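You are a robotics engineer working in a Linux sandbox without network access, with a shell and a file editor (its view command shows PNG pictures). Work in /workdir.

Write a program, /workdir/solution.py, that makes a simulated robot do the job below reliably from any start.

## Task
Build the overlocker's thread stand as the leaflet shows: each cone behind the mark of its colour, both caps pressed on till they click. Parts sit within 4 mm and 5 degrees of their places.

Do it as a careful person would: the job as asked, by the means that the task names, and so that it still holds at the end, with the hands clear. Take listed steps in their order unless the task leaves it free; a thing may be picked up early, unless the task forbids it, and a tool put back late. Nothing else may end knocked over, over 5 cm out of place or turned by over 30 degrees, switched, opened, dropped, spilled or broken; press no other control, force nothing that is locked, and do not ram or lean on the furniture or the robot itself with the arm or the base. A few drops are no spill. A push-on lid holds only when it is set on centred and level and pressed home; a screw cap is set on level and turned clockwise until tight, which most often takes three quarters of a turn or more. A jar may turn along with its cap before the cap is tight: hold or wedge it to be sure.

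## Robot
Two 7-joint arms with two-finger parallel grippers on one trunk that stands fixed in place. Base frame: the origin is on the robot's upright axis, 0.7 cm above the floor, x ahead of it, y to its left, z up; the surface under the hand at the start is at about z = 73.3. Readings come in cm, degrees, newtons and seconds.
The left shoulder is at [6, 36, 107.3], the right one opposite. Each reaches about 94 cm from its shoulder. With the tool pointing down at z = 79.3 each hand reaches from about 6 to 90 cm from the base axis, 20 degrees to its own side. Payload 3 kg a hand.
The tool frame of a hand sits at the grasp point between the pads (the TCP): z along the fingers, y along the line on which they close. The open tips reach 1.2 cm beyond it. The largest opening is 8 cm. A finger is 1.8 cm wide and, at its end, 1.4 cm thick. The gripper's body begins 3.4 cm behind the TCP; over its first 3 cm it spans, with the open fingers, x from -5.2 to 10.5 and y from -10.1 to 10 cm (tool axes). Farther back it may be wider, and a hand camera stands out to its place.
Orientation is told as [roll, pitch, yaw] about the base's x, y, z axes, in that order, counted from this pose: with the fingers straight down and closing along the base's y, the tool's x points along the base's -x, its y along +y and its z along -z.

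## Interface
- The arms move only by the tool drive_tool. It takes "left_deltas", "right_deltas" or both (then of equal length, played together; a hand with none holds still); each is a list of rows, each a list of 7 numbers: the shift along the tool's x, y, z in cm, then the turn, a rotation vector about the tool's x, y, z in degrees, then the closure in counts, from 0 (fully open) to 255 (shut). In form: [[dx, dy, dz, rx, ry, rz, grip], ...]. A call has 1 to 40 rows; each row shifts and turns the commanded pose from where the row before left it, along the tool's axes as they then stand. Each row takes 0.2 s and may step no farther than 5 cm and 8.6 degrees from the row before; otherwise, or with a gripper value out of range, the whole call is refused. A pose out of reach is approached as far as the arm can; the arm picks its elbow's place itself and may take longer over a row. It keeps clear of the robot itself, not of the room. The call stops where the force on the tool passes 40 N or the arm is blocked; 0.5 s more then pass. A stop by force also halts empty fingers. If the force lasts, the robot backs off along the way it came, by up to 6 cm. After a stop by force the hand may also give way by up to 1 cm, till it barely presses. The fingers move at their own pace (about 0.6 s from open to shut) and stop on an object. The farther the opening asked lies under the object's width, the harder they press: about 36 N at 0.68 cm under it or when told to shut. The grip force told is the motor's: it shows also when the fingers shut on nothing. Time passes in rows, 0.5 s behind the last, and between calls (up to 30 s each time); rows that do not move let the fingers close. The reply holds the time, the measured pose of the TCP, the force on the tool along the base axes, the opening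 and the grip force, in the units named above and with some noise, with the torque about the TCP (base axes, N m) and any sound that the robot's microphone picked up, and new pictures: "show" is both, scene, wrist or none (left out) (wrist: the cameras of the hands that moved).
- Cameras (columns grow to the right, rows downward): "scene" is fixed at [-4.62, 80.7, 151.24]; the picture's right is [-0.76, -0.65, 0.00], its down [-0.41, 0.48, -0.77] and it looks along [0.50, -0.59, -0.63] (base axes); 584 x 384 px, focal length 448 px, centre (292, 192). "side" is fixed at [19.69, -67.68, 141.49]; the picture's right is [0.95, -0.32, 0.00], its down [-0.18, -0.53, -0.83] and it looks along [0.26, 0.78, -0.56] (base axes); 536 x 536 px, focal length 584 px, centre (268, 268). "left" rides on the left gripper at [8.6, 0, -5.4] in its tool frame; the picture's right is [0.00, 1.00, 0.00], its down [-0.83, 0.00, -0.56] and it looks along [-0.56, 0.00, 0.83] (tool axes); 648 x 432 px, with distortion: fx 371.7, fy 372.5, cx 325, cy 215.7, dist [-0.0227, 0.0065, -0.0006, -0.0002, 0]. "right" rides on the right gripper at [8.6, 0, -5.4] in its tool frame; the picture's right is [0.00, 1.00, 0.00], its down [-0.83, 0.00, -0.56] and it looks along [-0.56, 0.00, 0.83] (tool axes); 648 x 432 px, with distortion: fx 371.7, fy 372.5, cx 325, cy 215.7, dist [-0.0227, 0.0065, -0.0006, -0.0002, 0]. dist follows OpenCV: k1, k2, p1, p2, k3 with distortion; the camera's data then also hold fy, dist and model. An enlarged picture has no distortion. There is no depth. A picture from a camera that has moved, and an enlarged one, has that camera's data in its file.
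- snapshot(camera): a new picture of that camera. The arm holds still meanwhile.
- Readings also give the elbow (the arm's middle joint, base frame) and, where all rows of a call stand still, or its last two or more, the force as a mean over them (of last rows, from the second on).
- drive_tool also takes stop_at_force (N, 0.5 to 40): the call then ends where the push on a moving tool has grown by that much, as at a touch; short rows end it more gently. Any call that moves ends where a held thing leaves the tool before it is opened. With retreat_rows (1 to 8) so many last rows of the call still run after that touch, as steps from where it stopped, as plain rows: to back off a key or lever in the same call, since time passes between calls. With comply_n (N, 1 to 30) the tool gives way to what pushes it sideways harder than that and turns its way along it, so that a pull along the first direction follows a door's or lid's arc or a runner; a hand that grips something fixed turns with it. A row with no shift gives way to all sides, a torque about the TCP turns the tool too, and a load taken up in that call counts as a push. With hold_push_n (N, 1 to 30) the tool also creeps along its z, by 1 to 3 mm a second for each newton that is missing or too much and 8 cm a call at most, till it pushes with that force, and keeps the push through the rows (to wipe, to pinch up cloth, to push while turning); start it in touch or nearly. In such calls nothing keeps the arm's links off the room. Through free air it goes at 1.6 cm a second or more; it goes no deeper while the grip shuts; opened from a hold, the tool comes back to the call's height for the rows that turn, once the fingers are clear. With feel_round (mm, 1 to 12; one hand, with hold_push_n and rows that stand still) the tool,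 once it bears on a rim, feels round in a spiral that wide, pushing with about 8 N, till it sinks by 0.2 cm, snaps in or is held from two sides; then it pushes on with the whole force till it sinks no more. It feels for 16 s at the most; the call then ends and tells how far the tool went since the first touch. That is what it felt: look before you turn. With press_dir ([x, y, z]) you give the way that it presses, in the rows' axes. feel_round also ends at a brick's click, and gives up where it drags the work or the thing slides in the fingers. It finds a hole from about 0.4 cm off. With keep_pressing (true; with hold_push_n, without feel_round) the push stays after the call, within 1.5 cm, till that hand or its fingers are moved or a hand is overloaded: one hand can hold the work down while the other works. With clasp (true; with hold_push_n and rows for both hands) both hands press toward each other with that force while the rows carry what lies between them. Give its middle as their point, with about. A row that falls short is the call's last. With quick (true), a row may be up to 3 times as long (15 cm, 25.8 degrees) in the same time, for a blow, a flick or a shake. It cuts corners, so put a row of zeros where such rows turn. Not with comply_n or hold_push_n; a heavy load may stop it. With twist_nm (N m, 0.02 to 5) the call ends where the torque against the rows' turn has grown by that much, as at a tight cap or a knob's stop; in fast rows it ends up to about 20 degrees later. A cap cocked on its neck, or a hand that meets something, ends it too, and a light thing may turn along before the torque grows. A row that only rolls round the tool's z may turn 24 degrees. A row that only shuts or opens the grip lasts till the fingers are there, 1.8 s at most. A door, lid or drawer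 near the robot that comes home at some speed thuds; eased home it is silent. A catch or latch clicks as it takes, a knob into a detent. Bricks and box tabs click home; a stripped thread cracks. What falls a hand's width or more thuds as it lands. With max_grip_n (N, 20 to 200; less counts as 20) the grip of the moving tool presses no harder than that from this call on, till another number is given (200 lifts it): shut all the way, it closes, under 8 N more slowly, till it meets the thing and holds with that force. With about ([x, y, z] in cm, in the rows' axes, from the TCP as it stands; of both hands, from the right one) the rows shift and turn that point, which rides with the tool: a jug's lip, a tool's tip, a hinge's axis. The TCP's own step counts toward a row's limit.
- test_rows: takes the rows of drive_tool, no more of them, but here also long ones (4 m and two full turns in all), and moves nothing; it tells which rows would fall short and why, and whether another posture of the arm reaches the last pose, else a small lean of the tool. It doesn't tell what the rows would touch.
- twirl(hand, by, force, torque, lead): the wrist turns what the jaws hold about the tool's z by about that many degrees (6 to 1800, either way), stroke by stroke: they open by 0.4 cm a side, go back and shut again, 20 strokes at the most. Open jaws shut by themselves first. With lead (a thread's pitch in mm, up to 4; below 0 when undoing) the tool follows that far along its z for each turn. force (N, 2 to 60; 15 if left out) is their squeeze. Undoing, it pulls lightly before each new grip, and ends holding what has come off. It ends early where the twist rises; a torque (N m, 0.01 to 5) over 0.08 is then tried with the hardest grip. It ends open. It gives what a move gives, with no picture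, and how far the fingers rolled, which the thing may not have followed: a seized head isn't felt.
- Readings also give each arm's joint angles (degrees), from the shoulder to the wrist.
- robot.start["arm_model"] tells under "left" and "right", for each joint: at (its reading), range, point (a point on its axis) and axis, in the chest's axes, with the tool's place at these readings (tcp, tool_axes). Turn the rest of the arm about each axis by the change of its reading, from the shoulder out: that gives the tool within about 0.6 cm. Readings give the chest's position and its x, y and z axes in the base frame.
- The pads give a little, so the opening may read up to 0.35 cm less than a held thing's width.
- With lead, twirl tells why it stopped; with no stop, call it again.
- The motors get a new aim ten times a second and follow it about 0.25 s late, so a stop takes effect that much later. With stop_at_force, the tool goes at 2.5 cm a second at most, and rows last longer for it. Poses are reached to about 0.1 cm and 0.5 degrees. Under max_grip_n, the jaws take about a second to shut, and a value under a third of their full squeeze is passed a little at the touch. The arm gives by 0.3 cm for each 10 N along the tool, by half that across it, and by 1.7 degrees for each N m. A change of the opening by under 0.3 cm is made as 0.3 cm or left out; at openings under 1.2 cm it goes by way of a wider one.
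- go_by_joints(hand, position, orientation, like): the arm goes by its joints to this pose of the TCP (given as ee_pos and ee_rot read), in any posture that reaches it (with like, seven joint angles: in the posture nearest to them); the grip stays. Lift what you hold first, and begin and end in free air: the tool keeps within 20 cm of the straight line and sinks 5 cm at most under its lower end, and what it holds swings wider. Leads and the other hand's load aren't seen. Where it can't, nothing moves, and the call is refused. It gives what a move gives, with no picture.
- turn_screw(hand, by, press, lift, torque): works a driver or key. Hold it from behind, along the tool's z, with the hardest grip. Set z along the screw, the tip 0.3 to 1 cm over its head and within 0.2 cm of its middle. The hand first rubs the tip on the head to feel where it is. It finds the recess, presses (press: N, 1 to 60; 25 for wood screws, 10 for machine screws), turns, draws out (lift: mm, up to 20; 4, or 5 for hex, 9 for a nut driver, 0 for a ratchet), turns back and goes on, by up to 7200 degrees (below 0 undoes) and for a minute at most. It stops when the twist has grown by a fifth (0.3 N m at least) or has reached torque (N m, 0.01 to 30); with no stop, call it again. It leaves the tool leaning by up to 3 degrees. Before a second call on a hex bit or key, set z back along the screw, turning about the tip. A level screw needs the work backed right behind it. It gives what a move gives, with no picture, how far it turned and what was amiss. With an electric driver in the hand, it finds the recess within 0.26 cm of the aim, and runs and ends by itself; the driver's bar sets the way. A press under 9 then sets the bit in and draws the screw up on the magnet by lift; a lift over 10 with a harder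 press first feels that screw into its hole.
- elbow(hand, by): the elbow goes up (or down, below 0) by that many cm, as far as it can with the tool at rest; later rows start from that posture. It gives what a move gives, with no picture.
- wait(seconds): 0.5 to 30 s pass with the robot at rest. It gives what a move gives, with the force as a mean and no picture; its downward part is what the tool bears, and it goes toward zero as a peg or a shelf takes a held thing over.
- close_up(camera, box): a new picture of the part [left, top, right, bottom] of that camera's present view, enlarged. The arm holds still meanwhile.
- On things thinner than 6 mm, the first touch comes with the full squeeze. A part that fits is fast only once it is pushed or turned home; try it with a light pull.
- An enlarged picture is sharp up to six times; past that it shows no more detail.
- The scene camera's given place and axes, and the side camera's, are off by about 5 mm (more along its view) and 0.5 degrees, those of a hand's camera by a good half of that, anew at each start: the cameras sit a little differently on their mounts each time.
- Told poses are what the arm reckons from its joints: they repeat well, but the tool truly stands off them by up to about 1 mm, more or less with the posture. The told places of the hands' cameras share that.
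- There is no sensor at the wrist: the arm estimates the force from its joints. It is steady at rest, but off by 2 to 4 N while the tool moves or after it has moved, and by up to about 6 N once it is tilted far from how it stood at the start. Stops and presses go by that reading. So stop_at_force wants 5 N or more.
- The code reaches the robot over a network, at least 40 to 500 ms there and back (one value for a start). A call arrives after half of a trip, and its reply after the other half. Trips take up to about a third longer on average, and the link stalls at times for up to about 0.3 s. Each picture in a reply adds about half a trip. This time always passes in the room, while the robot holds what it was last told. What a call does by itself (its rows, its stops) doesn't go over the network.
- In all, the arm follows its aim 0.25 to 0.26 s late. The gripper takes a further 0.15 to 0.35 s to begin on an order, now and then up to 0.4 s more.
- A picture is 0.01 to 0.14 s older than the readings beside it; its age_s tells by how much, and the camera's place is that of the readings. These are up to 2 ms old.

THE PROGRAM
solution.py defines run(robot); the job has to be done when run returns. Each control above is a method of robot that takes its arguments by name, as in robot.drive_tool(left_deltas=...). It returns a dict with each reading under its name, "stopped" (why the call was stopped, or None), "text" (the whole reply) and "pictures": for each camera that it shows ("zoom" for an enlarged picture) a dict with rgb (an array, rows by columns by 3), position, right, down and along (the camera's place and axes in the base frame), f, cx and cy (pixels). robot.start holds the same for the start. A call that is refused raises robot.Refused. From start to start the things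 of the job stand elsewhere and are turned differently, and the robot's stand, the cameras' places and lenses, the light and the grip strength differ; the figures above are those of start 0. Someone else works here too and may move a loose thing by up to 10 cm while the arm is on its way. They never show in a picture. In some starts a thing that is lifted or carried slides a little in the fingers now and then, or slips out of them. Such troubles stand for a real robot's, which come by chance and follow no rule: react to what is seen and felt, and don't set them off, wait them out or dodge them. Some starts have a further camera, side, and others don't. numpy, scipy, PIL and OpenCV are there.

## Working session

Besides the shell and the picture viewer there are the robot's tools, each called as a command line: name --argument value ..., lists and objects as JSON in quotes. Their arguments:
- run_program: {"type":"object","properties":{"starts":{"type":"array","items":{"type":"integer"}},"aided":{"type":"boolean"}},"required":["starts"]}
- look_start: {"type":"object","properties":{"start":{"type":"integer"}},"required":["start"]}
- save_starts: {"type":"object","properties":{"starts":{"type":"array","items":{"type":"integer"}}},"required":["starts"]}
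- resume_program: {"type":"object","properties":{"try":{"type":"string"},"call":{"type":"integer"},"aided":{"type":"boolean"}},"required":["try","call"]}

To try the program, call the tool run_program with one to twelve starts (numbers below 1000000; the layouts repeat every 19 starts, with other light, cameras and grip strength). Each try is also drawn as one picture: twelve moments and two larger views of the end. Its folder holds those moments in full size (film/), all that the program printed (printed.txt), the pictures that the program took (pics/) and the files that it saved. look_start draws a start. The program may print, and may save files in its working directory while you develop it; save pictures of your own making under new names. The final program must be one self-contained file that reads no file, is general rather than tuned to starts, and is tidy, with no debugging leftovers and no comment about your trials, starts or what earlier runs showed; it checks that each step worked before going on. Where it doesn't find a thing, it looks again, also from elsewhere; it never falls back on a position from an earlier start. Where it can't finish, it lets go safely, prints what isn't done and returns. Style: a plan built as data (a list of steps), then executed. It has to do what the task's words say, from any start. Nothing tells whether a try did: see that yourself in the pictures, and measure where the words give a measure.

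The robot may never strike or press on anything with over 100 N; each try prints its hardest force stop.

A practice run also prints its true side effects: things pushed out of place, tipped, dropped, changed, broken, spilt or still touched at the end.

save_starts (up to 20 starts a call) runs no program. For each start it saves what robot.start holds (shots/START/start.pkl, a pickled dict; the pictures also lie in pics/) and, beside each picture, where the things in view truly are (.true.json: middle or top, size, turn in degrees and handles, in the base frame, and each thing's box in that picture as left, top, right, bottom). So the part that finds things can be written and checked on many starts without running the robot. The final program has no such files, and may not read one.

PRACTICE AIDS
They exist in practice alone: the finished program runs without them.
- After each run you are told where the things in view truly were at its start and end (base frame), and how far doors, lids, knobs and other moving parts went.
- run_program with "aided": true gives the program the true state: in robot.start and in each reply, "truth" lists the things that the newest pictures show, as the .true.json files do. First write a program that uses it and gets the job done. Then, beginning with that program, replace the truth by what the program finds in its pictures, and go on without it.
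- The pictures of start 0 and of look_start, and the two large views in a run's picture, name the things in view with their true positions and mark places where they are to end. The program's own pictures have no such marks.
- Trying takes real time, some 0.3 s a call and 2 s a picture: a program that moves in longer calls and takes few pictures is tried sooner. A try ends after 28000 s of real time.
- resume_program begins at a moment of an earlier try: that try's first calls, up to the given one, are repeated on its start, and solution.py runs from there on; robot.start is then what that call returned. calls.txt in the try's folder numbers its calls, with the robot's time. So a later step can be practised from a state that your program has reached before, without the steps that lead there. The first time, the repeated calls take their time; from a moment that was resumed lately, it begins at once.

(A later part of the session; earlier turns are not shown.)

```bash
cd /workdir && cat src/0_head.py src/1_geometry.py src/2_pictures.py src/3_things.py
```

```text
"""Builds the overlocker's thread stand: dishes, adapters, cones, masts, guide rail, caps.

The hand cameras are calibrated on the stand's coloured marks. Parts are found by colour and
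measured by fitting their outlines: on the table, in the fingers and on their seats.
Units are cm, degrees and newtons.
"""
import itertools
from dataclasses import dataclass

import cv2
import numpy as np
from numpy.linalg import norm
from scipy.optimize import least_squares
from scipy.spatial.transform import Rotation

# ---------------------------------------------------------------- geometry

UP = np.array([0.0, 0.0, 1.0])
TOOL_DOWN = np.diag([-1.0, 1.0, -1.0])


def unit(v):
    return v / np.maximum(norm(v, axis=-1, keepdims=True), 1e-12)


def turn(vector_deg):
    return Rotation.from_rotvec(vector_deg, degrees=True).as_matrix()


def turn_of(matrix):
    return Rotation.from_matrix(matrix).as_rotvec(degrees=True)


def tool_axes(roll, pitch, yaw):
    return Rotation.from_euler("xyz", [roll, pitch, yaw], degrees=True).as_matrix() @ TOOL_DOWN


def angle_between(a, b):
    return float(np.degrees(np.arctan2(norm(np.cross(a, b)), np.dot(a, b))))


def swing(a, b):
    """The shortest turn that takes direction a to direction b."""
    return turn(unit(np.cross(a, b)) * angle_between(a, b))


class Pose:
    """A place p and axes R."""

    def __init__(self, p=(0, 0, 0), R=None):
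        self.p = np.array(p, float)
        self.R = np.eye(3) if R is None else np.array(R, float)

    def __call__(self, points):
        return np.asarray(points, float) @ self.R.T + self.p

    def __mul__(self, other):
        return Pose(self(other.p), self.R @ other.R)

    def inverse(self):
        return Pose(-self.R.T @ self.p, self.R.T)

    def shifted(self, by):
        return Pose(self.p + by, self.R)

    def turned(self, R, about):
        return Pose(about + R @ (self.p - about), R @ self.R)

    @property
    def axis(self):
        return self.R[:, 2]

    @property
    def heading(self):
        return float(np.degrees(np.arctan2(self.R[1, 0], self.R[0, 0])))


def level(p, heading=0.0):
    return Pose(p, turn([0, 0, heading]))


def grid(*ranges):
    return np.array(list(itertools.product(*ranges)), float)


def span(half, step):
    n = int(np.ceil(half / step))
    return np.linspace(-half, half, 2 * n + 1)


def ring(radius, z, n=48, centre=(0, 0)):
    a = np.arange(n) * 2 * np.pi / n
    return np.c_[centre[0] + radius * np.cos(a), centre[1] + radius * np.sin(a), np.full(n, z)]


def rectangle(centre, half_a, half_b):
    """Points round a rectangle, at most 1 cm apart."""
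    a, b = np.array(half_a, float), np.array(half_b, float)
    corners = np.array(centre, float) + np.array([a + b, b - a, -a - b, a - b, a + b])
    return np.concatenate([np.linspace(p, q, int(np.ceil(norm(q - p))), endpoint=False)
                           for p, q in zip(corners, corners[1:])])


# ---------------------------------------------------------------- pictures

# Colours against the table's own, in log units: red over green, blue over green, brightness.
COLOURS = {
    "yellow": ((0.15, 0.52), (-9.0, -0.45), (-1.6, 9.0)),
    "green": ((-9.0, -0.22), (-1.2, 0.05), (-1.6, 9.0)),
    "red": ((0.55, 9.0), (-0.15, 0.7), (-2.6, 9.0)),
    "blue": ((-9.0, 0.05), (0.48, 9.0), (-2.2, 9.0)),
    "orange": ((0.55, 1.3), (-9.0, -0.12), (-1.9, 9.0)),
    "wood": ((0.22, 0.55), (-0.5, -0.03), (-1.4, 0.3)),
    "white": ((0.04, 0.2), (0.085, 0.3), (-0.42, 9.0)),
    "cream": ((0.08, 0.22), (-0.03, 0.14), (-0.3, 9.0)),
    "black": ((0.035, 0.25), (0.1, 0.42), (-9.0, -0.42)),
    "slate": ((-0.1, 0.06), (0.17, 0.42), (-1.5, 0.1)),
    "table": ((-0.1, 0.065), (-0.13, 0.085), (-1.2, 0.6)),
}


class View:
    """A picture by a hand's camera, with the tool's pose. mount corrects the camera's told place."""

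    def __init__(self, picture, tool, mount):
        self.picture, self.tool = picture, tool
        self.rgb = np.ascontiguousarray(picture["rgb"], np.float32)
        self.smooth = cv2.GaussianBlur(self.rgb, (0, 0), 0.8)
        axes = np.array([picture["right"], picture["down"], picture["along"]], float).T
        self.told = Pose(picture["position"], Rotation.from_matrix(axes).as_matrix())
        self.pose = self.told * mount
        self.f = np.array([picture["f"], picture.get("fy", picture["f"])], float)
        self.c = np.array([picture["cx"], picture["cy"]], float) - 0.5
        self.dist = np.array(picture.get("dist", np.zeros(5)), float)
        self.size = np.array(self.rgb.shape[1::-1])
        self.hidden = np.zeros(self.rgb.shape[:2], np.uint8)
        self.tones = None
        self.fields = {}

    def distort(self, xy):
        k1, k2, p1, p2, k3 = self.dist
        x, y = xy[..., 0], xy[..., 1]
        r2 = np.minimum(x * x + y * y, 2.0)
        k = 1 + r2 * (k1 + r2 * (k2 + r2 * k3))
        return np.stack([x * k + 2 * p1 * x * y + p2 * (r2 + 2 * x * x),
                         y * k + p1 * (r2 + 2 * y * y) + 2 * p2 * x * y], -1)

    def project(self, points, pose=None):
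        pose = pose or self.pose
        q = (np.asarray(points, float) - pose.p) @ pose.R
        return self.distort(np.clip(q[..., :2] / np.maximum(q[..., 2:], 0.05), -9, 9)) * self.f + self.c

    def rays(self, pixels):
        seen = (np.asarray(pixels, float) - self.c) / self.f
        xy = seen.copy()
        for _ in range(8):
            xy += seen - self.distort(xy)
        return unit(np.concatenate([xy, np.ones_like(xy[..., :1])], -1)) @ self.pose.R.T

    def on_level(self, pixels, z):
        rays = self.rays(pixels)
        return self.pose.p + rays * (z - self.pose.p[2]) / np.minimum(rays[..., 2:], -1e-3)

    def scale(self, point):
        """Pixels per cm at that point."""
        return self.f[0] / max((point - self.pose.p) @ self.pose.axis, 1.0)

    def lookup(self, image, pixels):
        index = np.clip(np.round(pixels), 0, self.size - 1).astype(int)
        return image[index[..., 1], index[..., 0]]

    def shows(self, pixels, margin=3):
        inside = np.all((pixels >= margin) & (pixels <= self.size - 1 - margin), -1)
        return inside & (self.lookup(self.hidden, pixels) == 0)

    def hide(self, points):
        """Leaves out of all measurements what the convex solid round these points covers."""
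        hull = cv2.convexHull(np.round(self.project(points)).astype(np.int32))
        cv2.fillConvexPoly(self.hidden, hull, 1)

    def balance(self, tint=None):
        """Rates all colours against the table's, whose tint may be known. Returns the tint."""
        r, g, b = np.moveaxis(np.log(self.smooth + 2), 2, 0)
        tones = np.dstack([r - g, b - g, g])
        if tint is None:
            greenness = g - (r + b) / 2
            table = (greenness > 0.09) & (greenness < 0.3) & (r - g > -0.3) & (b < g)
        else:
            table = norm(tones[..., :2] - tint, axis=2) < 0.08
        table &= (g > np.log(45)) & (self.hidden == 0)
        if table.mean() > 0.02:
            reference = np.median(tones[table], 0)
        else:
            reference = np.r_[np.median(tones, (0, 1))[:2] if tint is None else tint, np.percentile(g, 75)]
        self.tones = (tones - reference).astype(np.float32)
        return reference[:2]

    def mask(self, colour):
        low, high = zip(*COLOURS[colour])
        return (cv2.inRange(self.tones, low, high) > 0) & (self.hidden == 0)

    def blobs(self, colour, z, least, most):
        """The pixels of each patch of that colour whose area on the level z lies in the range."""
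        mask = cv2.morphologyEx(self.mask(colour).astype(np.uint8), cv2.MORPH_CLOSE, np.ones((3, 3)))
        mask = cv2.morphologyEx(mask, cv2.MORPH_OPEN, np.ones((5, 5)))
        count, labels, stats, centres = cv2.connectedComponentsWithStats(mask)
        found = []
        for i in range(1, count):
            area = stats[i, cv2.CC_STAT_AREA] / self.scale(self.on_level(centres[i], z)) ** 2
            if least <= area <= most:
                found.append(np.argwhere(labels == i)[:, ::-1].astype(float))
        return found

    def edge_field(self, blur):
        """The doubled direction of the edge at each pixel; its length tells how clear it is."""
        if blur not in self.fields:
            image = cv2.GaussianBlur(np.log(self.smooth + 15), (0, 0), blur)
            gx, gy = (cv2.Sobel(image, cv2.CV_32F, *d) / 8 for d in ((1, 0), (0, 1)))
            xx, yy, xy = (gx * gx).sum(2), (gy * gy).sum(2), (gx * gy).sum(2)
            self.fields[blur] = np.dstack([xx - yy, 2 * xy]) / (xx + yy + (0.06 / blur) ** 2)[..., None]
        return self.fields[blur]

    def normals(self, points, tangents):
        pixels = self.project(points)
        along = unit(self.project(points + 0.01 * tangents) - pixels)
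        return pixels, along[:, ::-1] * [1, -1]

    def nearest_edges(self, pixels, normals, reach):
        """How far along each normal the best edge lies, and how clear it is (0 to 1)."""
        steps = np.arange(-reach - 2, reach + 2.01, 0.5)
        lines = pixels[:, None] + steps[:, None] * normals[:, None]
        along = (normals[:, ::-1] * [1, -1])[:, None]
        colour = np.mean([cv2.remap(self.smooth, (lines + k * along).astype(np.float32), None,
                                    cv2.INTER_LINEAR, borderMode=cv2.BORDER_REPLICATE)
                          for k in (-1.5, 0, 1.5)], 0)
        slope = norm(colour[:, 4:] - colour[:, :-4], axis=2)
        before, here, after, steps = slope[:, :-2], slope[:, 1:-1], slope[:, 2:], steps[3:-3]
        peaks = here * (here >= before) * (here > after)
        best = np.arange(len(pixels)), np.argmax(peaks * np.exp(-(steps / reach) ** 2), 1)
        bend = np.minimum(before[best] - 2 * here[best] + after[best], -1e-6)
        offsets = steps[best[1]] + 0.25 * np.clip((before[best] - after[best]) / bend, -1, 1)
        return offsets, np.clip((peaks[best] / (colour.mean((1, 2)) + 15) - 0.03) / 0.07, 0, 1)


# ---------------------------------------------------------------- fitting outlines

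class Shape:
    """The edges that a thing shows: outlines of convex pieces, and loops on flat faces."""

    def __init__(self, pieces=(), loops=()):
        self.pieces, self.loops = list(pieces), list(loops)

    def edges(self, view, pose, count=160):
        """Points and tangents of the edges in sight, in the thing's own frame."""
        eye = pose.inverse()(view.pose.p)
        lines = [piece[cv2.convexHull(view.project(pose(piece)).astype(np.float32), returnPoints=False)[:, 0]]
                 for piece in self.pieces]
        lines += [loop for loop, normal in self.loops if unit(eye - loop.mean(0)) @ normal > 0.2]
        if not lines:
            return np.zeros((0, 3)), np.zeros((0, 3))
        a, b = np.concatenate(lines), np.concatenate([np.roll(line, -1, 0) for line in lines])
        lengths = np.minimum(norm(view.project(pose(b)) - view.project(pose(a)), axis=1), 3000) + 1e-9
        ends = np.cumsum(lengths)
        at = np.arange(0, ends[-1], 2.5)
        i = np.searchsorted(ends, at)
        points = b[i] + ((ends[i] - at) / lengths[i])[:, None] * (a[i] - b[i])
        seen = np.flatnonzero(view.shows(view.project(pose(points))))
        if len(seen) > count:
            seen = seen[np.linspace(0, len(seen) - 1, count).astype(int)]
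        return points[seen], unit(b - a)[i[seen]]


def nudged(pose, frame, change):
    """The pose, shifted by change[:3] and turned by change[3:] in and about the frame."""
    return pose.turned(turn(frame.R @ change[3:]), frame.p).shifted(frame.R @ change[:3])


def search(shape, views, pose, frame, changes, step):
    """The best of the nudged poses, which lie about step apart, by how well the edges match."""
    turns, shifts = turn(changes[:, 3:] @ frame.R.T), changes[:, :3] @ frame.R.T + frame.p
    scores, total = np.zeros(len(changes)), 0
    for view in views:
        points, tangents = shape.edges(view, pose, 90)
        if len(points) < 8:
            continue
        _, n = view.normals(pose(points), tangents @ pose.R.T)
        wanted = np.c_[n[:, 0] ** 2 - n[:, 1] ** 2, 2 * n[:, 0] * n[:, 1]]
        field = view.edge_field(int(np.clip(round(0.5 * step * view.scale(pose(points).mean(0))), 1, 6)))
        pixels = view.project((pose(points) - frame.p) @ turns.transpose(0, 2, 1) + shifts[:, None])
        scores += (np.maximum((view.lookup(field, pixels) * wanted).sum(2), 0) ** 2 * view.shows(pixels)).sum(1)
        total += len(points)
    remoteness = norm(changes / np.maximum(abs(changes).max(0), 1e-9), axis=1)
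    best = np.argmax(scores / max(total, 1) - 0.02 * remoteness)
    return nudged(pose, frame, changes[best]), scores[best] / max(total, 1)


def refine(shape, views, pose, frame, freedom, reaches=(4, 3, 2, 2)):
    """Draws the pose onto the edges; freedom is how far it is expected to shift and turn.

    Returns the pose and the share of its edges that the pictures confirm.
    """
    freedom, change, support = np.array(freedom, float), np.zeros(6), 0.0
    for reach in reaches:
        now = nudged(pose, frame, change * freedom)
        slopes, offsets, weights, slack = [], [], [], []
        for view in views:
            points, tangents = shape.edges(view, now)
            if len(points) < 8:
                continue
            points = now(points)
            pixels, normals = view.normals(points, tangents @ now.R.T)
            offset, weight = view.nearest_edges(pixels, normals, reach)
            moves = [np.tile(a, (len(points), 1)) for a in frame.R.T]
            moves += [np.radians(np.cross(a, points - frame.p)) for a in frame.R.T]
            moved = view.project(points + 1e-3 * np.array(moves))
            slopes.append(((moved - pixels) * normals).sum(2).T * 1e3 * freedom)
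            offsets.append(offset)
            weights.append(weight)
            slack.append(np.full(len(points), max(1.0, 0.03 * view.scale(points.mean(0)))))
        if not slopes:
            return pose, 0.0
        slopes, offsets, weights, slack = map(np.concatenate, (slopes, offsets, weights, slack))
        step = np.zeros(6)
        for softness in (reach, reach / 2, 0.7, 0.7):
            w = weights / (1 + ((offsets - slopes @ step) / (softness * slack)) ** 2) ** 2 / slack ** 2
            step = np.linalg.solve((slopes.T * w) @ slopes + np.eye(6), (slopes.T * w) @ offsets - change)
        change += step
        support = float(np.mean((abs(offsets - slopes @ step) < slack) * np.minimum(2 * weights, 1)))
    return nudged(pose, frame, change * freedom), support


def colour_match(views, colour, places, inside, outside):
    """For each place (x, y, z, heading): the colour's share on the inside less that on the outside."""
    points = np.r_[inside, outside]
    turns = turn(places[:, 3:] * UP)
    points = points @ turns.transpose(0, 2, 1) + places[:, None, :3]
    hits, seen = np.zeros(points.shape[:2]), np.zeros(points.shape[:2])
    for view in views:
        pixels = view.project(points)
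        shown = view.shows(pixels)
        seen += shown
        hits += shown & view.lookup(view.mask(colour), pixels)
    share = hits / np.maximum(seen, 1)
    return share[:, :len(inside)].mean(1) - share[:, len(inside):].mean(1)


# ---------------------------------------------------------------- the things

# The stand's frame: origin on the plate between the middle pins, x away from the marks.
PLATE_THICKNESS = 1.4
PIN_Y, PIN_HEIGHT = (11.4, 3.8, -3.8, -11.4), 8.6
SOCKET_Y, SOCKET_HEIGHT = (17.2, -17.2), 3.8
MARK_X, MARK_COLOURS = -4.2, ("yellow", "green", "red", "blue")
MAST_SHOULDER, MAST_LENGTH = 16.5, 18.6
BLOCK_SIZE, BLOCK_HOLES_Y, BLOCK_FLOOR = (3.6, 11.0, 3.4), (3.2, -3.2), 0.4
LEAFLET_SIZE, LEAFLET_LEAN = (42.0, 29.7), 25.0


def rings(*profile):
    return np.concatenate([ring(radius, z) for radius, z in profile])


def box_loops(size):
    """The faces of a box that stands on the origin."""
    half = np.diag(size) / 2
    return [(rectangle(half[2] + sign * half[k], half[k - 1], half[k - 2]), sign * np.eye(3)[k])
            for k in range(3) for sign in (1, -1)]


STAND = Shape(loops=[(rectangle([MARK_X, y, 0.03], [0.8, 0, 0], [0, 2.2, 0]), UP) for y in PIN_Y]
              + [(ring(0.7, SOCKET_HEIGHT, centre=(0, y)), UP) for y in SOCKET_Y])
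PAD_OUTLINE = np.array([(0.7, 5.02, 1.12), (0.7, 3.99, 1.12), (0.25, 4.01, 1.19), (0, 4.1, 1.21),
                        (-0.25, 4.02, 1.25), (-0.7, 4.03, 1.13), (-0.87, 3.99, 0.6), (-0.87, 4.15, 0.34),
                        (-0.87, 4.01, 0.12), (-0.87, 4.01, -0.51), (-0.87, 4.84, -0.53), (0.87, 4.84, -0.53),
                        (0.87, 4.96, -0.52), (0.87, 4.97, 0.86)])
OPEN_PADS = Shape(loops=[(PAD_OUTLINE * [1, sign, 1], np.eye(3)[0]) for sign in (1, -1)])
BLOCK = Shape(loops=box_loops(BLOCK_SIZE))


@dataclass(frozen=True, eq=False)
class Kind:
    """A sort of part. Its frame has the origin in the middle of its foot and z upward."""
    name: str
    shape: Shape
    radius: float
    height: float
    areas: tuple        # of its patch of colour in a picture
    width: float        # between the pads
    hold_at: float      # the height of the TCP over its foot


DISH = Kind("dish", Shape([rings((2.7, 0), (2.7, 1.2))],
                          [(ring(2.45, 1.2), UP), (ring(0.45, 0.3), UP), (ring(0.45, 0), -UP)]),
            2.7, 1.2, (6, 45), 5.4, 1.4)
ADAPTER = Kind("adapter", Shape([rings((1.6, 0), (1.3, 2.9), (1.16, 3.2))],
                                [(ring(1.16, 3.2), UP), (ring(0.44, 3.2), UP), (ring(0.44, 0), -UP),
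                                 (ring(1.6, 0), -UP)]),
               1.6, 3.2, (1.5, 20), 2.85, 2.8)
CONE = Kind("cone", Shape([rings((2.35, 0.6), (2.7, 1.2), (2.2, 9.2), (1.9, 9.7))],
                          [(ring(1.02, 10.5), UP), (ring(0.72, 10.5), UP)]),
            2.7, 10.5, (7, 110), 4.65, 8.0)
MAST = Kind("mast", Shape([rings((0.6, 0), (0.6, MAST_SHOULDER)),
                           rings((0.4, MAST_SHOULDER), (0.4, 18.35), (0.2, MAST_LENGTH))],
                          [(ring(0.6, MAST_SHOULDER), UP), (ring(0.2, MAST_LENGTH), UP)]),
            0.6, MAST_LENGTH, (0, 0), 1.2, 15.7)
RAIL = Kind("rail", Shape(loops=box_loops((2.0, 37.0, 1.0))
                          + [(ring(0.5, z, 24, (0, y)), (2 * z - 1) * UP)
                             for y in PIN_Y + SOCKET_Y for z in (0, 1)]),
            1.0, 1.0, (12, 160), 2.0, 1.38)
CAP = Kind("cap", Shape([rings((1.0, 0), (1.0, 1.5), (0.5, 1.87), (0.05, 2.0))],
                        [(ring(1.0, 1.5), UP), (ring(1.0, 0), -UP), (ring(0.43, 0), -UP)]),
           1.0, 2.0, (1.2, 9), 2.0, 1.45)


@dataclass(eq=False)
class Part:
    kind: Kind
    colour: str
    pose: Pose
    score: float = 1.0

    @property
    def centre(self):
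        return self.pose(UP * self.kind.height / 2)
```

```bash
cd /workdir && cat src/4_finding.py src/5_arm.py
```

```text
# ---------------------------------------------------------------- finding things

def find_stand(view, rough_z):
    """The stand's pose and the colours of its marks, pin by pin, if all four are in the picture."""
    spots = [(colour, view.on_level(blob.mean(0), rough_z))
             for colour in MARK_COLOURS for blob in view.blobs(colour, rough_z, 2.5, 16)]
    length = PIN_Y[0] - PIN_Y[-1]
    for (_, first), (_, last) in itertools.permutations(spots, 2):
        if not 0.7 < norm(first - last) / length < 1.4:
            continue
        wanted = np.linspace(first, last, 4)
        row = [min(spots, key=lambda spot: norm(spot[1] - place)) for place in wanted]
        colours = [colour for colour, _ in row]
        if len(set(colours)) < 4 or norm([place for _, place in row] - wanted, axis=1).max() > 0.6:
            continue
        middle = view.pose.p + (wanted.mean(0) - view.pose.p) * length / norm(first - last)
        across = np.cross(first - last, UP)
        pose = level(middle, np.degrees(np.arctan2(across[1], across[0]))) * Pose([-MARK_X, 0, 0])
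        plate = view.project(pose(grid((-2, -1, 0, 1), span(15, 1), [0])))
        if view.lookup(view.mask("slate"), plate).mean() < 0.3:
            continue
        pose, support = refine(STAND, [view], pose, pose, (2, 2, 2, 0, 0, 3), (5, 3, 2, 2))
        if support > 0.6:
            return pose, colours
    return None, None


def sighting(shape, view, pose, changes, freedom):
    """Where a shape's edges lie in one picture: its points, their pixels, normals and weights."""
    pose, _ = search(shape, [view], pose, pose, changes, 0.15)
    pose, support = refine(shape, [view], pose, pose, freedom, (6, 4, 3, 2, 2))
    points, tangents = shape.edges(view, pose)
    if support < 0.65 or len(points) < 120:
        return None
    pixels, normals = view.normals(pose(points), tangents @ pose.R.T)
    offsets, weights = view.nearest_edges(pixels, normals, 2)
    return points, pixels + offsets[:, None] * normals, normals, weights * (abs(offsets) < 1.2)


def calibrate(stand, views):
    """Finds the stand and the error of a camera's mount together, from the marks and the open pads."""
    marks = [(view, sighting(STAND, view, stand, grid(span(1.5, 0.15), span(1.5, 0.15), span(1, 0.5), [0], [0], [0]),
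                             (2, 2, 2, 0.5, 0.5, 2))) for view in views]
    pads = [(view, sighting(OPEN_PADS, View(view.picture, view.tool, Pose()), view.tool,
                            grid(span(1, 0.15), span(0.7, 0.15), span(1, 0.15), [0], [0], [0]),
                            (1, 1, 1, 0.3, 0.3, 0.3))) for view in views]
    marks, pads = ([pair for pair in pairs if pair[1]] for pairs in (marks, pads))
    expected = np.array([2, 2, 2, 0.1, 0.1, 3, 0.3, 0.3, 0.5, 0.3, 0.3, 0.3])

    def errors(x, view, seen, pose):
        points, targets, normals, weights = seen
        camera = view.told * Pose(x[6:9], turn(x[9:]))
        return ((view.project(pose(points), camera) - targets) * normals).sum(1) * weights

    def misfit(x):
        return np.concatenate([errors(x, view, seen, nudged(stand, stand, x[:6])) for view, seen in marks]
                              + [errors(x, view, seen, view.tool) / 2 for view, seen in pads] + [x / expected])

    while len(marks) >= 3:
        x = least_squares(misfit, np.zeros(12), x_scale=expected).x
        pose = nudged(stand, stand, x[:6])
        misses = [np.sqrt(np.mean(errors(x, view, seen, pose) ** 2)) for view, seen in marks]
        if max(misses) < 1.0:
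            return level(pose.p, pose.heading), Pose(x[6:9], turn(x[9:]))
        marks.pop(int(np.argmax(misses)))
    return None, None


def resting_axes(kind):
    """The ways that a round part comes to rest: each its axes and the height of its middle."""
    points = np.concatenate(kind.shape.pieces) - UP * kind.height / 2
    ways = [(np.eye(3), kind.height / 2)]
    if kind is not CONE:
        ways.append((turn([180, 0, 0]), kind.height / 2))
    if kind is not DISH:
        taper = {ADAPTER: 5.9, CONE: 3.6}.get(kind, 0.0)
        lying = turn([0, 90 + taper, 0])
        ways += [(turn([0, 0, h]) @ lying, -(points @ lying.T)[:, 2].min()) for h in range(0, 360, 20)]
    return ways


def colour_share(view, kind, colour, pose):
    """How much of the part's place in the picture has its colour, and how much of it is in sight."""
    middle = UP * kind.height / 2
    skin = kind.shape.pieces[0][::3] - middle
    pixels = view.project(pose(middle + np.r_[0.85 * skin, 0.55 * skin]))
    shown = view.shows(pixels)
    return (view.lookup(view.mask(colour), pixels) & shown).sum() / max(shown.sum(), 1), shown.mean()


def fit_resting(views, kind, pose, within):
    """Fits a round part that rests like this, somewhere near."""
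    frame = Pose(pose(UP * kind.height / 2))
    step = max(within / 8, 0.05)
    pose, _ = search(kind.shape, views, pose, frame, grid(span(within, step), span(within, step), *[[0]] * 4), step)
    spin = 0 if abs(pose.axis[2]) > 0.99 else 10
    reach = max(3, min(10, 0.15 * views[0].scale(frame.p)))
    return refine(kind.shape, views, pose, Pose(pose(UP * kind.height / 2)), (0.5, 0.5, 0, 0, 0, spin),
                  (reach, 0.7 * reach, 2, 2))


def find_round(view, kind, colour, floor_at, any_way):
    """The round parts of that kind and colour in a picture.

    floor_at gives the height of what a part would rest on at a place, or None to pass it over.
    """
    found = []
    for blob in view.blobs(colour, floor_at(None) + kind.height / 2, *kind.areas):
        floor = floor_at(view.on_level(blob.mean(0), floor_at(None) + kind.height / 2))
        if floor is None:
            continue
        best = None
        for axes, height in resting_axes(kind)[:None if any_way else 1]:
            middle = view.on_level(blob.mean(0), floor + height)
            pose, support = fit_resting([view], kind, Pose(middle - axes @ UP * kind.height / 2, axes),
                                        0.5 + 0.45 * kind.radius)
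            share, shown = colour_share(view, kind, colour, pose)
            if shown > 0.6 and share > 0.3 and (best is None or support > best.score):
                best = Part(kind, colour, pose, support)
                if axes[2, 2] > 0.99 and support > 0.85:
                    break
        if best and best.score > 0.55:
            found.append(best)
    return found


def long_way(view, blob, z):
    """The middle, the heading across and the length of a longish patch on the level z."""
    points = view.on_level(blob[::3], z)
    along = np.linalg.svd(points - points.mean(0), full_matrices=False)[2][0]
    reach = (points - points.mean(0)) @ along
    middle = points.mean(0) + along * (reach.max() + reach.min()) / 2
    return middle, np.degrees(np.arctan2(-along[0], along[1])), np.ptp(reach)


def find_bar(views, shape, size, colour, floors, allowed):
    """The best fit of a longish box of that colour that lies on one of the floors, and its score."""
    width, length, height = size
    inside = grid((-0.3 * width, 0.3 * width), span(length / 2 - 0.5, 1.5), [height])
    outside = np.r_[grid((-width / 2 - 2, width / 2 + 2), span(length / 2, length / 4), [height]),
                    grid((-0.5, 0, 0.5), (-length / 2 - 0.8, length / 2 + 0.8), [height])]
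    guesses = []
    for view in views:
        for blob in view.blobs(colour, floors[0] + height, 0.1 * width * length, 3 * width * length):
            for floor in floors:
                middle, heading, seen = long_way(view, blob, floor + height)
                if allowed(middle) and 0.25 * length < seen < 1.6 * length:
                    line = level(middle - UP * height, heading)
                    shifts = grid((-0.6, 0, 0.6), span(abs(length - seen) / 2 + 0.1, 0.7), [0])
                    guesses += [[*place, heading] for place in line(shifts)]
    if not guesses:
        return None, 0.0
    guesses = np.array(guesses)
    scores = colour_match(views, colour, guesses, inside, outside)
    best = None, 0.0
    for floor in floors:
        on_floor = np.where(abs(guesses[:, 2] - floor) < 1e-6, scores, -1)
        if on_floor.max() > 0.35:
            guess = guesses[np.argmax(on_floor)]
            pose = level(guess[:3], guess[3])
            changes = grid(span(0.8, 0.2), span(1.2, 0.2), [0], [0], [0], span(60 / length, 20 / length))
            pose, _ = search(shape, views, pose, pose, changes, 0.2)
            fit = refine(shape, views, pose, pose, (0.5, 0.5, 0.01, 0, 0, 2))
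            best = max(best, fit, key=lambda found: found[1])
    return best


def find_leaflet(views, stand, table_z):
    """The pose of the middle of the leaflet's lower edge, with x to its back."""
    width, length = LEAFLET_SIZE
    lean = turn([0, LEAFLET_LEAN, 0])
    inside = np.r_[grid([0], span(width / 2 - 0.8, 4), [0.8]), grid([0], (0.8 - width / 2, width / 2 - 0.8), (3, 6, 9, 12))]
    outside = np.r_[grid([0], span(width / 2, 4), [-1]), grid([0], (-1 - width / 2, width / 2 + 1), (3, 6, 9, 12))]
    pose, score = level([*stand.p[:2], table_z], stand.heading), 0.0
    for xs, ys, headings in ((np.arange(5, 40, 1.2), span(36, 3), span(24, 4)),
                             (span(1.5, 0.3), span(4, 0.5), span(3, 1))):
        changes = grid(xs, ys, [0], headings)
        places = np.c_[pose(changes[:, :3]), pose.heading + changes[:, 3]]
        scores = colour_match(views, "white", places, inside @ lean.T, outside @ lean.T)
        best = places[np.argmax(scores)]
        pose, score = level(best[:3], best[3]), scores.max()
    return pose if score > 0.35 else None


# ---------------------------------------------------------------- the arms

FULL_OPENING = 8.0
CAMERA = Pose([8.6, 0, -5.4], np.array([[0, 1, 0], [-0.8267, 0, -0.5626], [-0.5626, 0, 0.8267]]).T)
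# Boxes in the tool's frame, each as its lowest and its highest corner.
HAND_BOXES = [((-2.2, -10.3, -7.0), (2.2, 10.3, -3.4)), ((-2.9, -10.3, -12.5), (2.9, 10.3, -7.0)),
              ((-5.2, -2.5, -8.4), (-2.2, 2.5, -4.5)), ((7.2, -1.4, -8.3), (10.9, 1.4, -4.7)),
              ((2.2, -0.6, -10.0), (8.5, 0.6, -7.0)), ((-3.0, -9.3, -15.0), (3.0, 9.3, -11.0))]
FINGER_STEPS = [(0.3, 1.2, 1.6), (-0.7, 0.3, 1.95), (-1.6, -0.7, 2.3), (-3.4, -1.6, 2.65)]


class Trouble(Exception):
    """Something didn't go as it should; the step can be tried afresh."""


def hand_boxes(opening):
    fingers = [np.sort(np.array([(-0.95, opening / 2, top), (0.95, opening / 2 + thick, end)]) * [1, sign, 1], 0)
               for top, end, thick in FINGER_STEPS for sign in (1, -1)]
    return np.array(fingers + HAND_BOXES)


def box_corners(boxes):
    return np.concatenate([grid(*np.transpose(box)) for box in boxes])


BODY_CORNERS = box_corners(HAND_BOXES)


def lean_and_yaw(R):
    lean = swing(-UP, R[:, 2])
    return turn_of(lean), Pose(R=lean.T @ R @ TOOL_DOWN).heading


def wrapped(angle, middle=0.0):
    return (angle - middle + 180) % 360 - 180 + middle


class Linkage:
    """The joints of one arm: tells which poses it reaches, and where its wrist and forearm then are."""

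    def __init__(self, model, chest, sign):
        self.sign = sign
        self.at, self.limits = np.array(model["at"], float), np.array(model["range"], float)
        self.points, self.axes = chest(model["point"]), unit(np.array(model["axis"])) @ chest.R.T
        self.tool = chest * Pose(model["tcp"], Rotation.from_matrix(np.transpose(model["tool_axes"])).as_matrix())
        self.shoulder = self.points[0]

    def forward(self, joints):
        R, shift = np.tile(np.eye(3), (len(joints), 1, 1)), np.zeros((len(joints), 3))
        points, axes = [], []
        for point, axis, change in zip(self.points, self.axes, (joints - self.at).T):
            points.append(R @ point + shift)
            axes.append(R @ axis)
            R = R @ turn(axis * change[:, None])
            shift = points[-1] - R @ point
        return R @ self.tool.p + shift, R @ self.tool.R, np.stack(points, 1), np.stack(axes, 1)

    def polar(self, pose):
        """The pose as bearing, distance and height from the shoulder, the wrist's twist and the lean."""
        x, y, _ = pose.p - self.shoulder
        bearing = np.degrees(np.arctan2(y, x))
        lean, yaw = lean_and_yaw(pose.R)
        return np.r_[bearing, np.hypot(x, y), pose.p[2], wrapped(yaw - bearing, -45 * self.sign),
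                     turn([0, 0, -bearing]) @ lean]

    def from_polar(self, polar):
        bearing, distance, z, twist = polar[:4]
        return level([*self.shoulder[:2], z], bearing) * Pose([distance, 0, 0], turn(polar[4:]) @ tool_axes(0, 0, twist))

    def sweep(self, start, end, step):
        """Poses from start to end, round the shoulder and within the wrist's range."""
        a, b = self.polar(start), self.polar(end)
        change = b - a
        way = norm([np.radians(change[0]) * max(a[1], b[1]), change[1], change[2]])
        n = int(max(way / step, (abs(change[0] + change[3]) + norm(change[4:])) / (1.8 * step))) + 1
        return [self.from_polar(polar) for polar in np.linspace(a, b, n + 1)[1:]]

    def solve(self, poses, like=None):
        """Joint angles for the poses, with the elbow up or as in like, and how strained each posture is."""
        places, turns = np.array([pose.p for pose in poses]), np.array([pose.R for pose in poses])
        if like is None:
            polars = np.array([self.polar(pose) for pose in poses])
            joints = np.tile([0.0, 15, 0, 115, 0, 50, 0], (len(poses), 1))
            joints[:, 0], joints[:, 6] = -self.sign * polars[:, 0], self.sign * polars[:, 3]
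        else:
            joints = np.tile(np.array(like, float), (len(poses), 1))
        swivel = joints[:, 2].copy()
        for _ in range(25):
            p, R, points, axes = self.forward(joints)
            miss = np.c_[places - p, 0.5 * turn_of(turns @ R.transpose(0, 2, 1)), 0.05 * (swivel - joints[:, 2])]
            slopes = np.concatenate([np.radians(np.cross(axes, p[:, None] - points)), 0.5 * axes,
                                     np.tile(0.05 * np.eye(7)[:, 2:3], (len(poses), 1, 1))], 2)
            step = np.linalg.solve(slopes @ slopes.transpose(0, 2, 1) + 0.002 * np.eye(7), slopes @ miss[..., None])[..., 0]
            step /= np.maximum(1, abs(step).max(1, keepdims=True) / 20)
            joints = np.clip(joints + step, self.limits[:, 0] + 3, self.limits[:, 1] - 3)
            joints[:, 3] = np.maximum(joints[:, 3], 36)
        room = np.minimum(joints - self.limits[:, 0], self.limits[:, 1] - joints).min(1)
        strain = (np.maximum(62 - joints[:, 3], 0) / 12) ** 2 + (np.maximum(14 - room, 0) / 7) ** 2 \
            + (np.maximum(abs(joints[:, 4]) - 35, 0) / 30) ** 2 + (np.maximum(15 - joints[:, 5], 0) / 15) ** 2
        return joints, np.where(norm(miss[:, :6], axis=1) < 0.15, strain, np.inf)

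    def balls(self, joints):
        """The centres and radii of balls that cover the wrist and the forearm."""
        p, R, points, axes = self.forward(joints)
        wrist, aside, tool_z = points[:, 4], -self.sign * axes[:, 5], R[:, :, 2]
        back = axes[:, 4] * np.sign(((points[:, 3] - wrist) * axes[:, 4]).sum(1, keepdims=True))
        balls = [(p - 13 * tool_z, 4.7), (p - 17 * tool_z, 4.7), (p - 22 * tool_z, 4.8), (p - 26 * tool_z, 4.8),
                 (wrist - aside, 5.0), (wrist + 4 * aside, 5.0), (wrist + 8 * aside, 5.2),
                 (wrist + 9 * aside + 7 * back, 3.5), (wrist + 8 * aside + 13 * back, 3.5),
                 (wrist + 3 * aside + 19 * back, 5.5), (wrist + 24 * back, 6.0), (wrist + 32 * back, 6.0)]
        return np.stack([centre for centre, _ in balls], 1), np.array([radius for _, radius in balls])


class Link:
    """Passes calls on to the robot and keeps its newest readings."""

    def __init__(self, robot):
        self.robot, self.readings = robot, robot.start

    def call(self, name, **arguments):
        try:
            reply = getattr(self.robot, name)(**arguments)
        except self.robot.Refused as refusal:
            raise Trouble(f"{name} was refused: {refusal}") from refusal
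        if "left_ee_pos" in reply:
            self.readings = reply
        return reply


class Arm:
    def __init__(self, link, side):
        start = link.readings
        self.link, self.side, self.sign = link, side, 1 if side == "left" else -1
        chest = Pose(start["chest position"], np.transpose(start["chest axes"]))
        self.linkage = Linkage(start["arm_model"][side], chest, self.sign)
        self.parking = self.linkage.from_polar([55 * self.sign, 42, chest.p[2] + 5, -30 * self.sign, 0, 0, 0])
        self.mount = Pose()
        self.tint = None
        self.opening = FULL_OPENING
        self.held = None        # a Part whose pose is given in the tool's frame

    def reading(self, name):
        return self.link.readings[f"{self.side}_{name}"]

    @property
    def pose(self):
        return Pose(self.reading("ee_pos"), tool_axes(*self.reading("ee_rot")))

    @property
    def width(self):
        return self.reading("gripper_width")

    def drive(self, legs, **options):
        """Goes through the legs: each a pose and the longest shift of a row on the way there."""
        closure = int(round(255 * (1 - self.opening / FULL_OPENING)))
        stations = [self.pose]
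        for pose, step in legs:
            here = stations[-1]
            shift, twist = pose.p - here.p, turn_of(pose.R @ here.R.T)
            n = int(max(norm(shift) / step, norm(twist) / 8.4)) + 1
            stations += [Pose(here.p + shift * k / n, turn(twist * k / n) @ here.R) for k in range(1, n + 1)]
        steps = [a.inverse() * b for a, b in zip(stations, stations[1:])]
        rows = [[*step.p.tolist(), *turn_of(step.R).tolist(), closure] for step in steps]
        show = {"show": options.pop("show")} if "show" in options else {}
        for first in range(0, len(rows), 40):
            reply = self.link.call("drive_tool", **{f"{self.side}_deltas": rows[first:first + 40]}, **options,
                                   **(show if first + 40 >= len(rows) else {}))
            if reply["stopped"]:
                break
        self.check_hold()
        return reply

    def move(self, legs):
        """A drive through free air."""
        stopped = self.drive(legs)["stopped"]
        if stopped:
            raise Trouble(f"the {self.side} arm was stopped: {stopped}")

    def settle(self, pose, within=0.06, step=1.0):
        for _ in range(3):
            if norm(pose.p - self.pose.p) < within and norm(turn_of(pose.R @ self.pose.R.T)) < 3 * within:
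                return
            self.move([(pose, step), (pose, step)])
        if norm(pose.p - self.pose.p) > within + 0.25 or norm(turn_of(pose.R @ self.pose.R.T)) > 3 * within + 1.5:
            raise Trouble(f"the {self.side} arm doesn't get to its pose")

    def set_opening(self, opening):
        self.opening = float(np.clip(opening, 0, FULL_OPENING))
        return self.drive([(self.pose, 1.0)] * 2)

    def check_hold(self):
        if self.held and self.width < 0.4 * self.held.kind.width:
            name, self.held = self.held.kind.name, None
            raise Trouble(f"the {name} has slipped out of the fingers")

    def view_of(self, picture):
        view = View(picture, self.pose, self.mount)
        slack = 0.08 if self.mount.p.any() else 0.7
        for box in hand_boxes(self.width)[:2 * len(FINGER_STEPS)]:
            view.hide(self.pose(box_corners([box + [[-slack], [slack]]])))
        view.balance(self.tint)
        return view

    def look(self):
        return self.view_of(self.link.call("snapshot", camera=self.side)["pictures"][self.side])

    def look_closer(self, view, points):
        """An enlarged picture of these points, which lie in the present view."""
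        pixels = np.clip(view.project(points), 0, view.size)
        middle = (pixels.min(0) + pixels.max(0)) / 2
        half = np.minimum(view.size * max(1 / 12, (np.ptp(pixels, axis=0) / view.size).max() / 2), view.size / 2)
        middle = np.clip(middle, half, view.size - half)
        box = [int(round(edge)) for edge in np.r_[middle - half, middle + half]]
        return self.view_of(self.link.call("close_up", camera=self.side, box=box)["pictures"]["zoom"])
```

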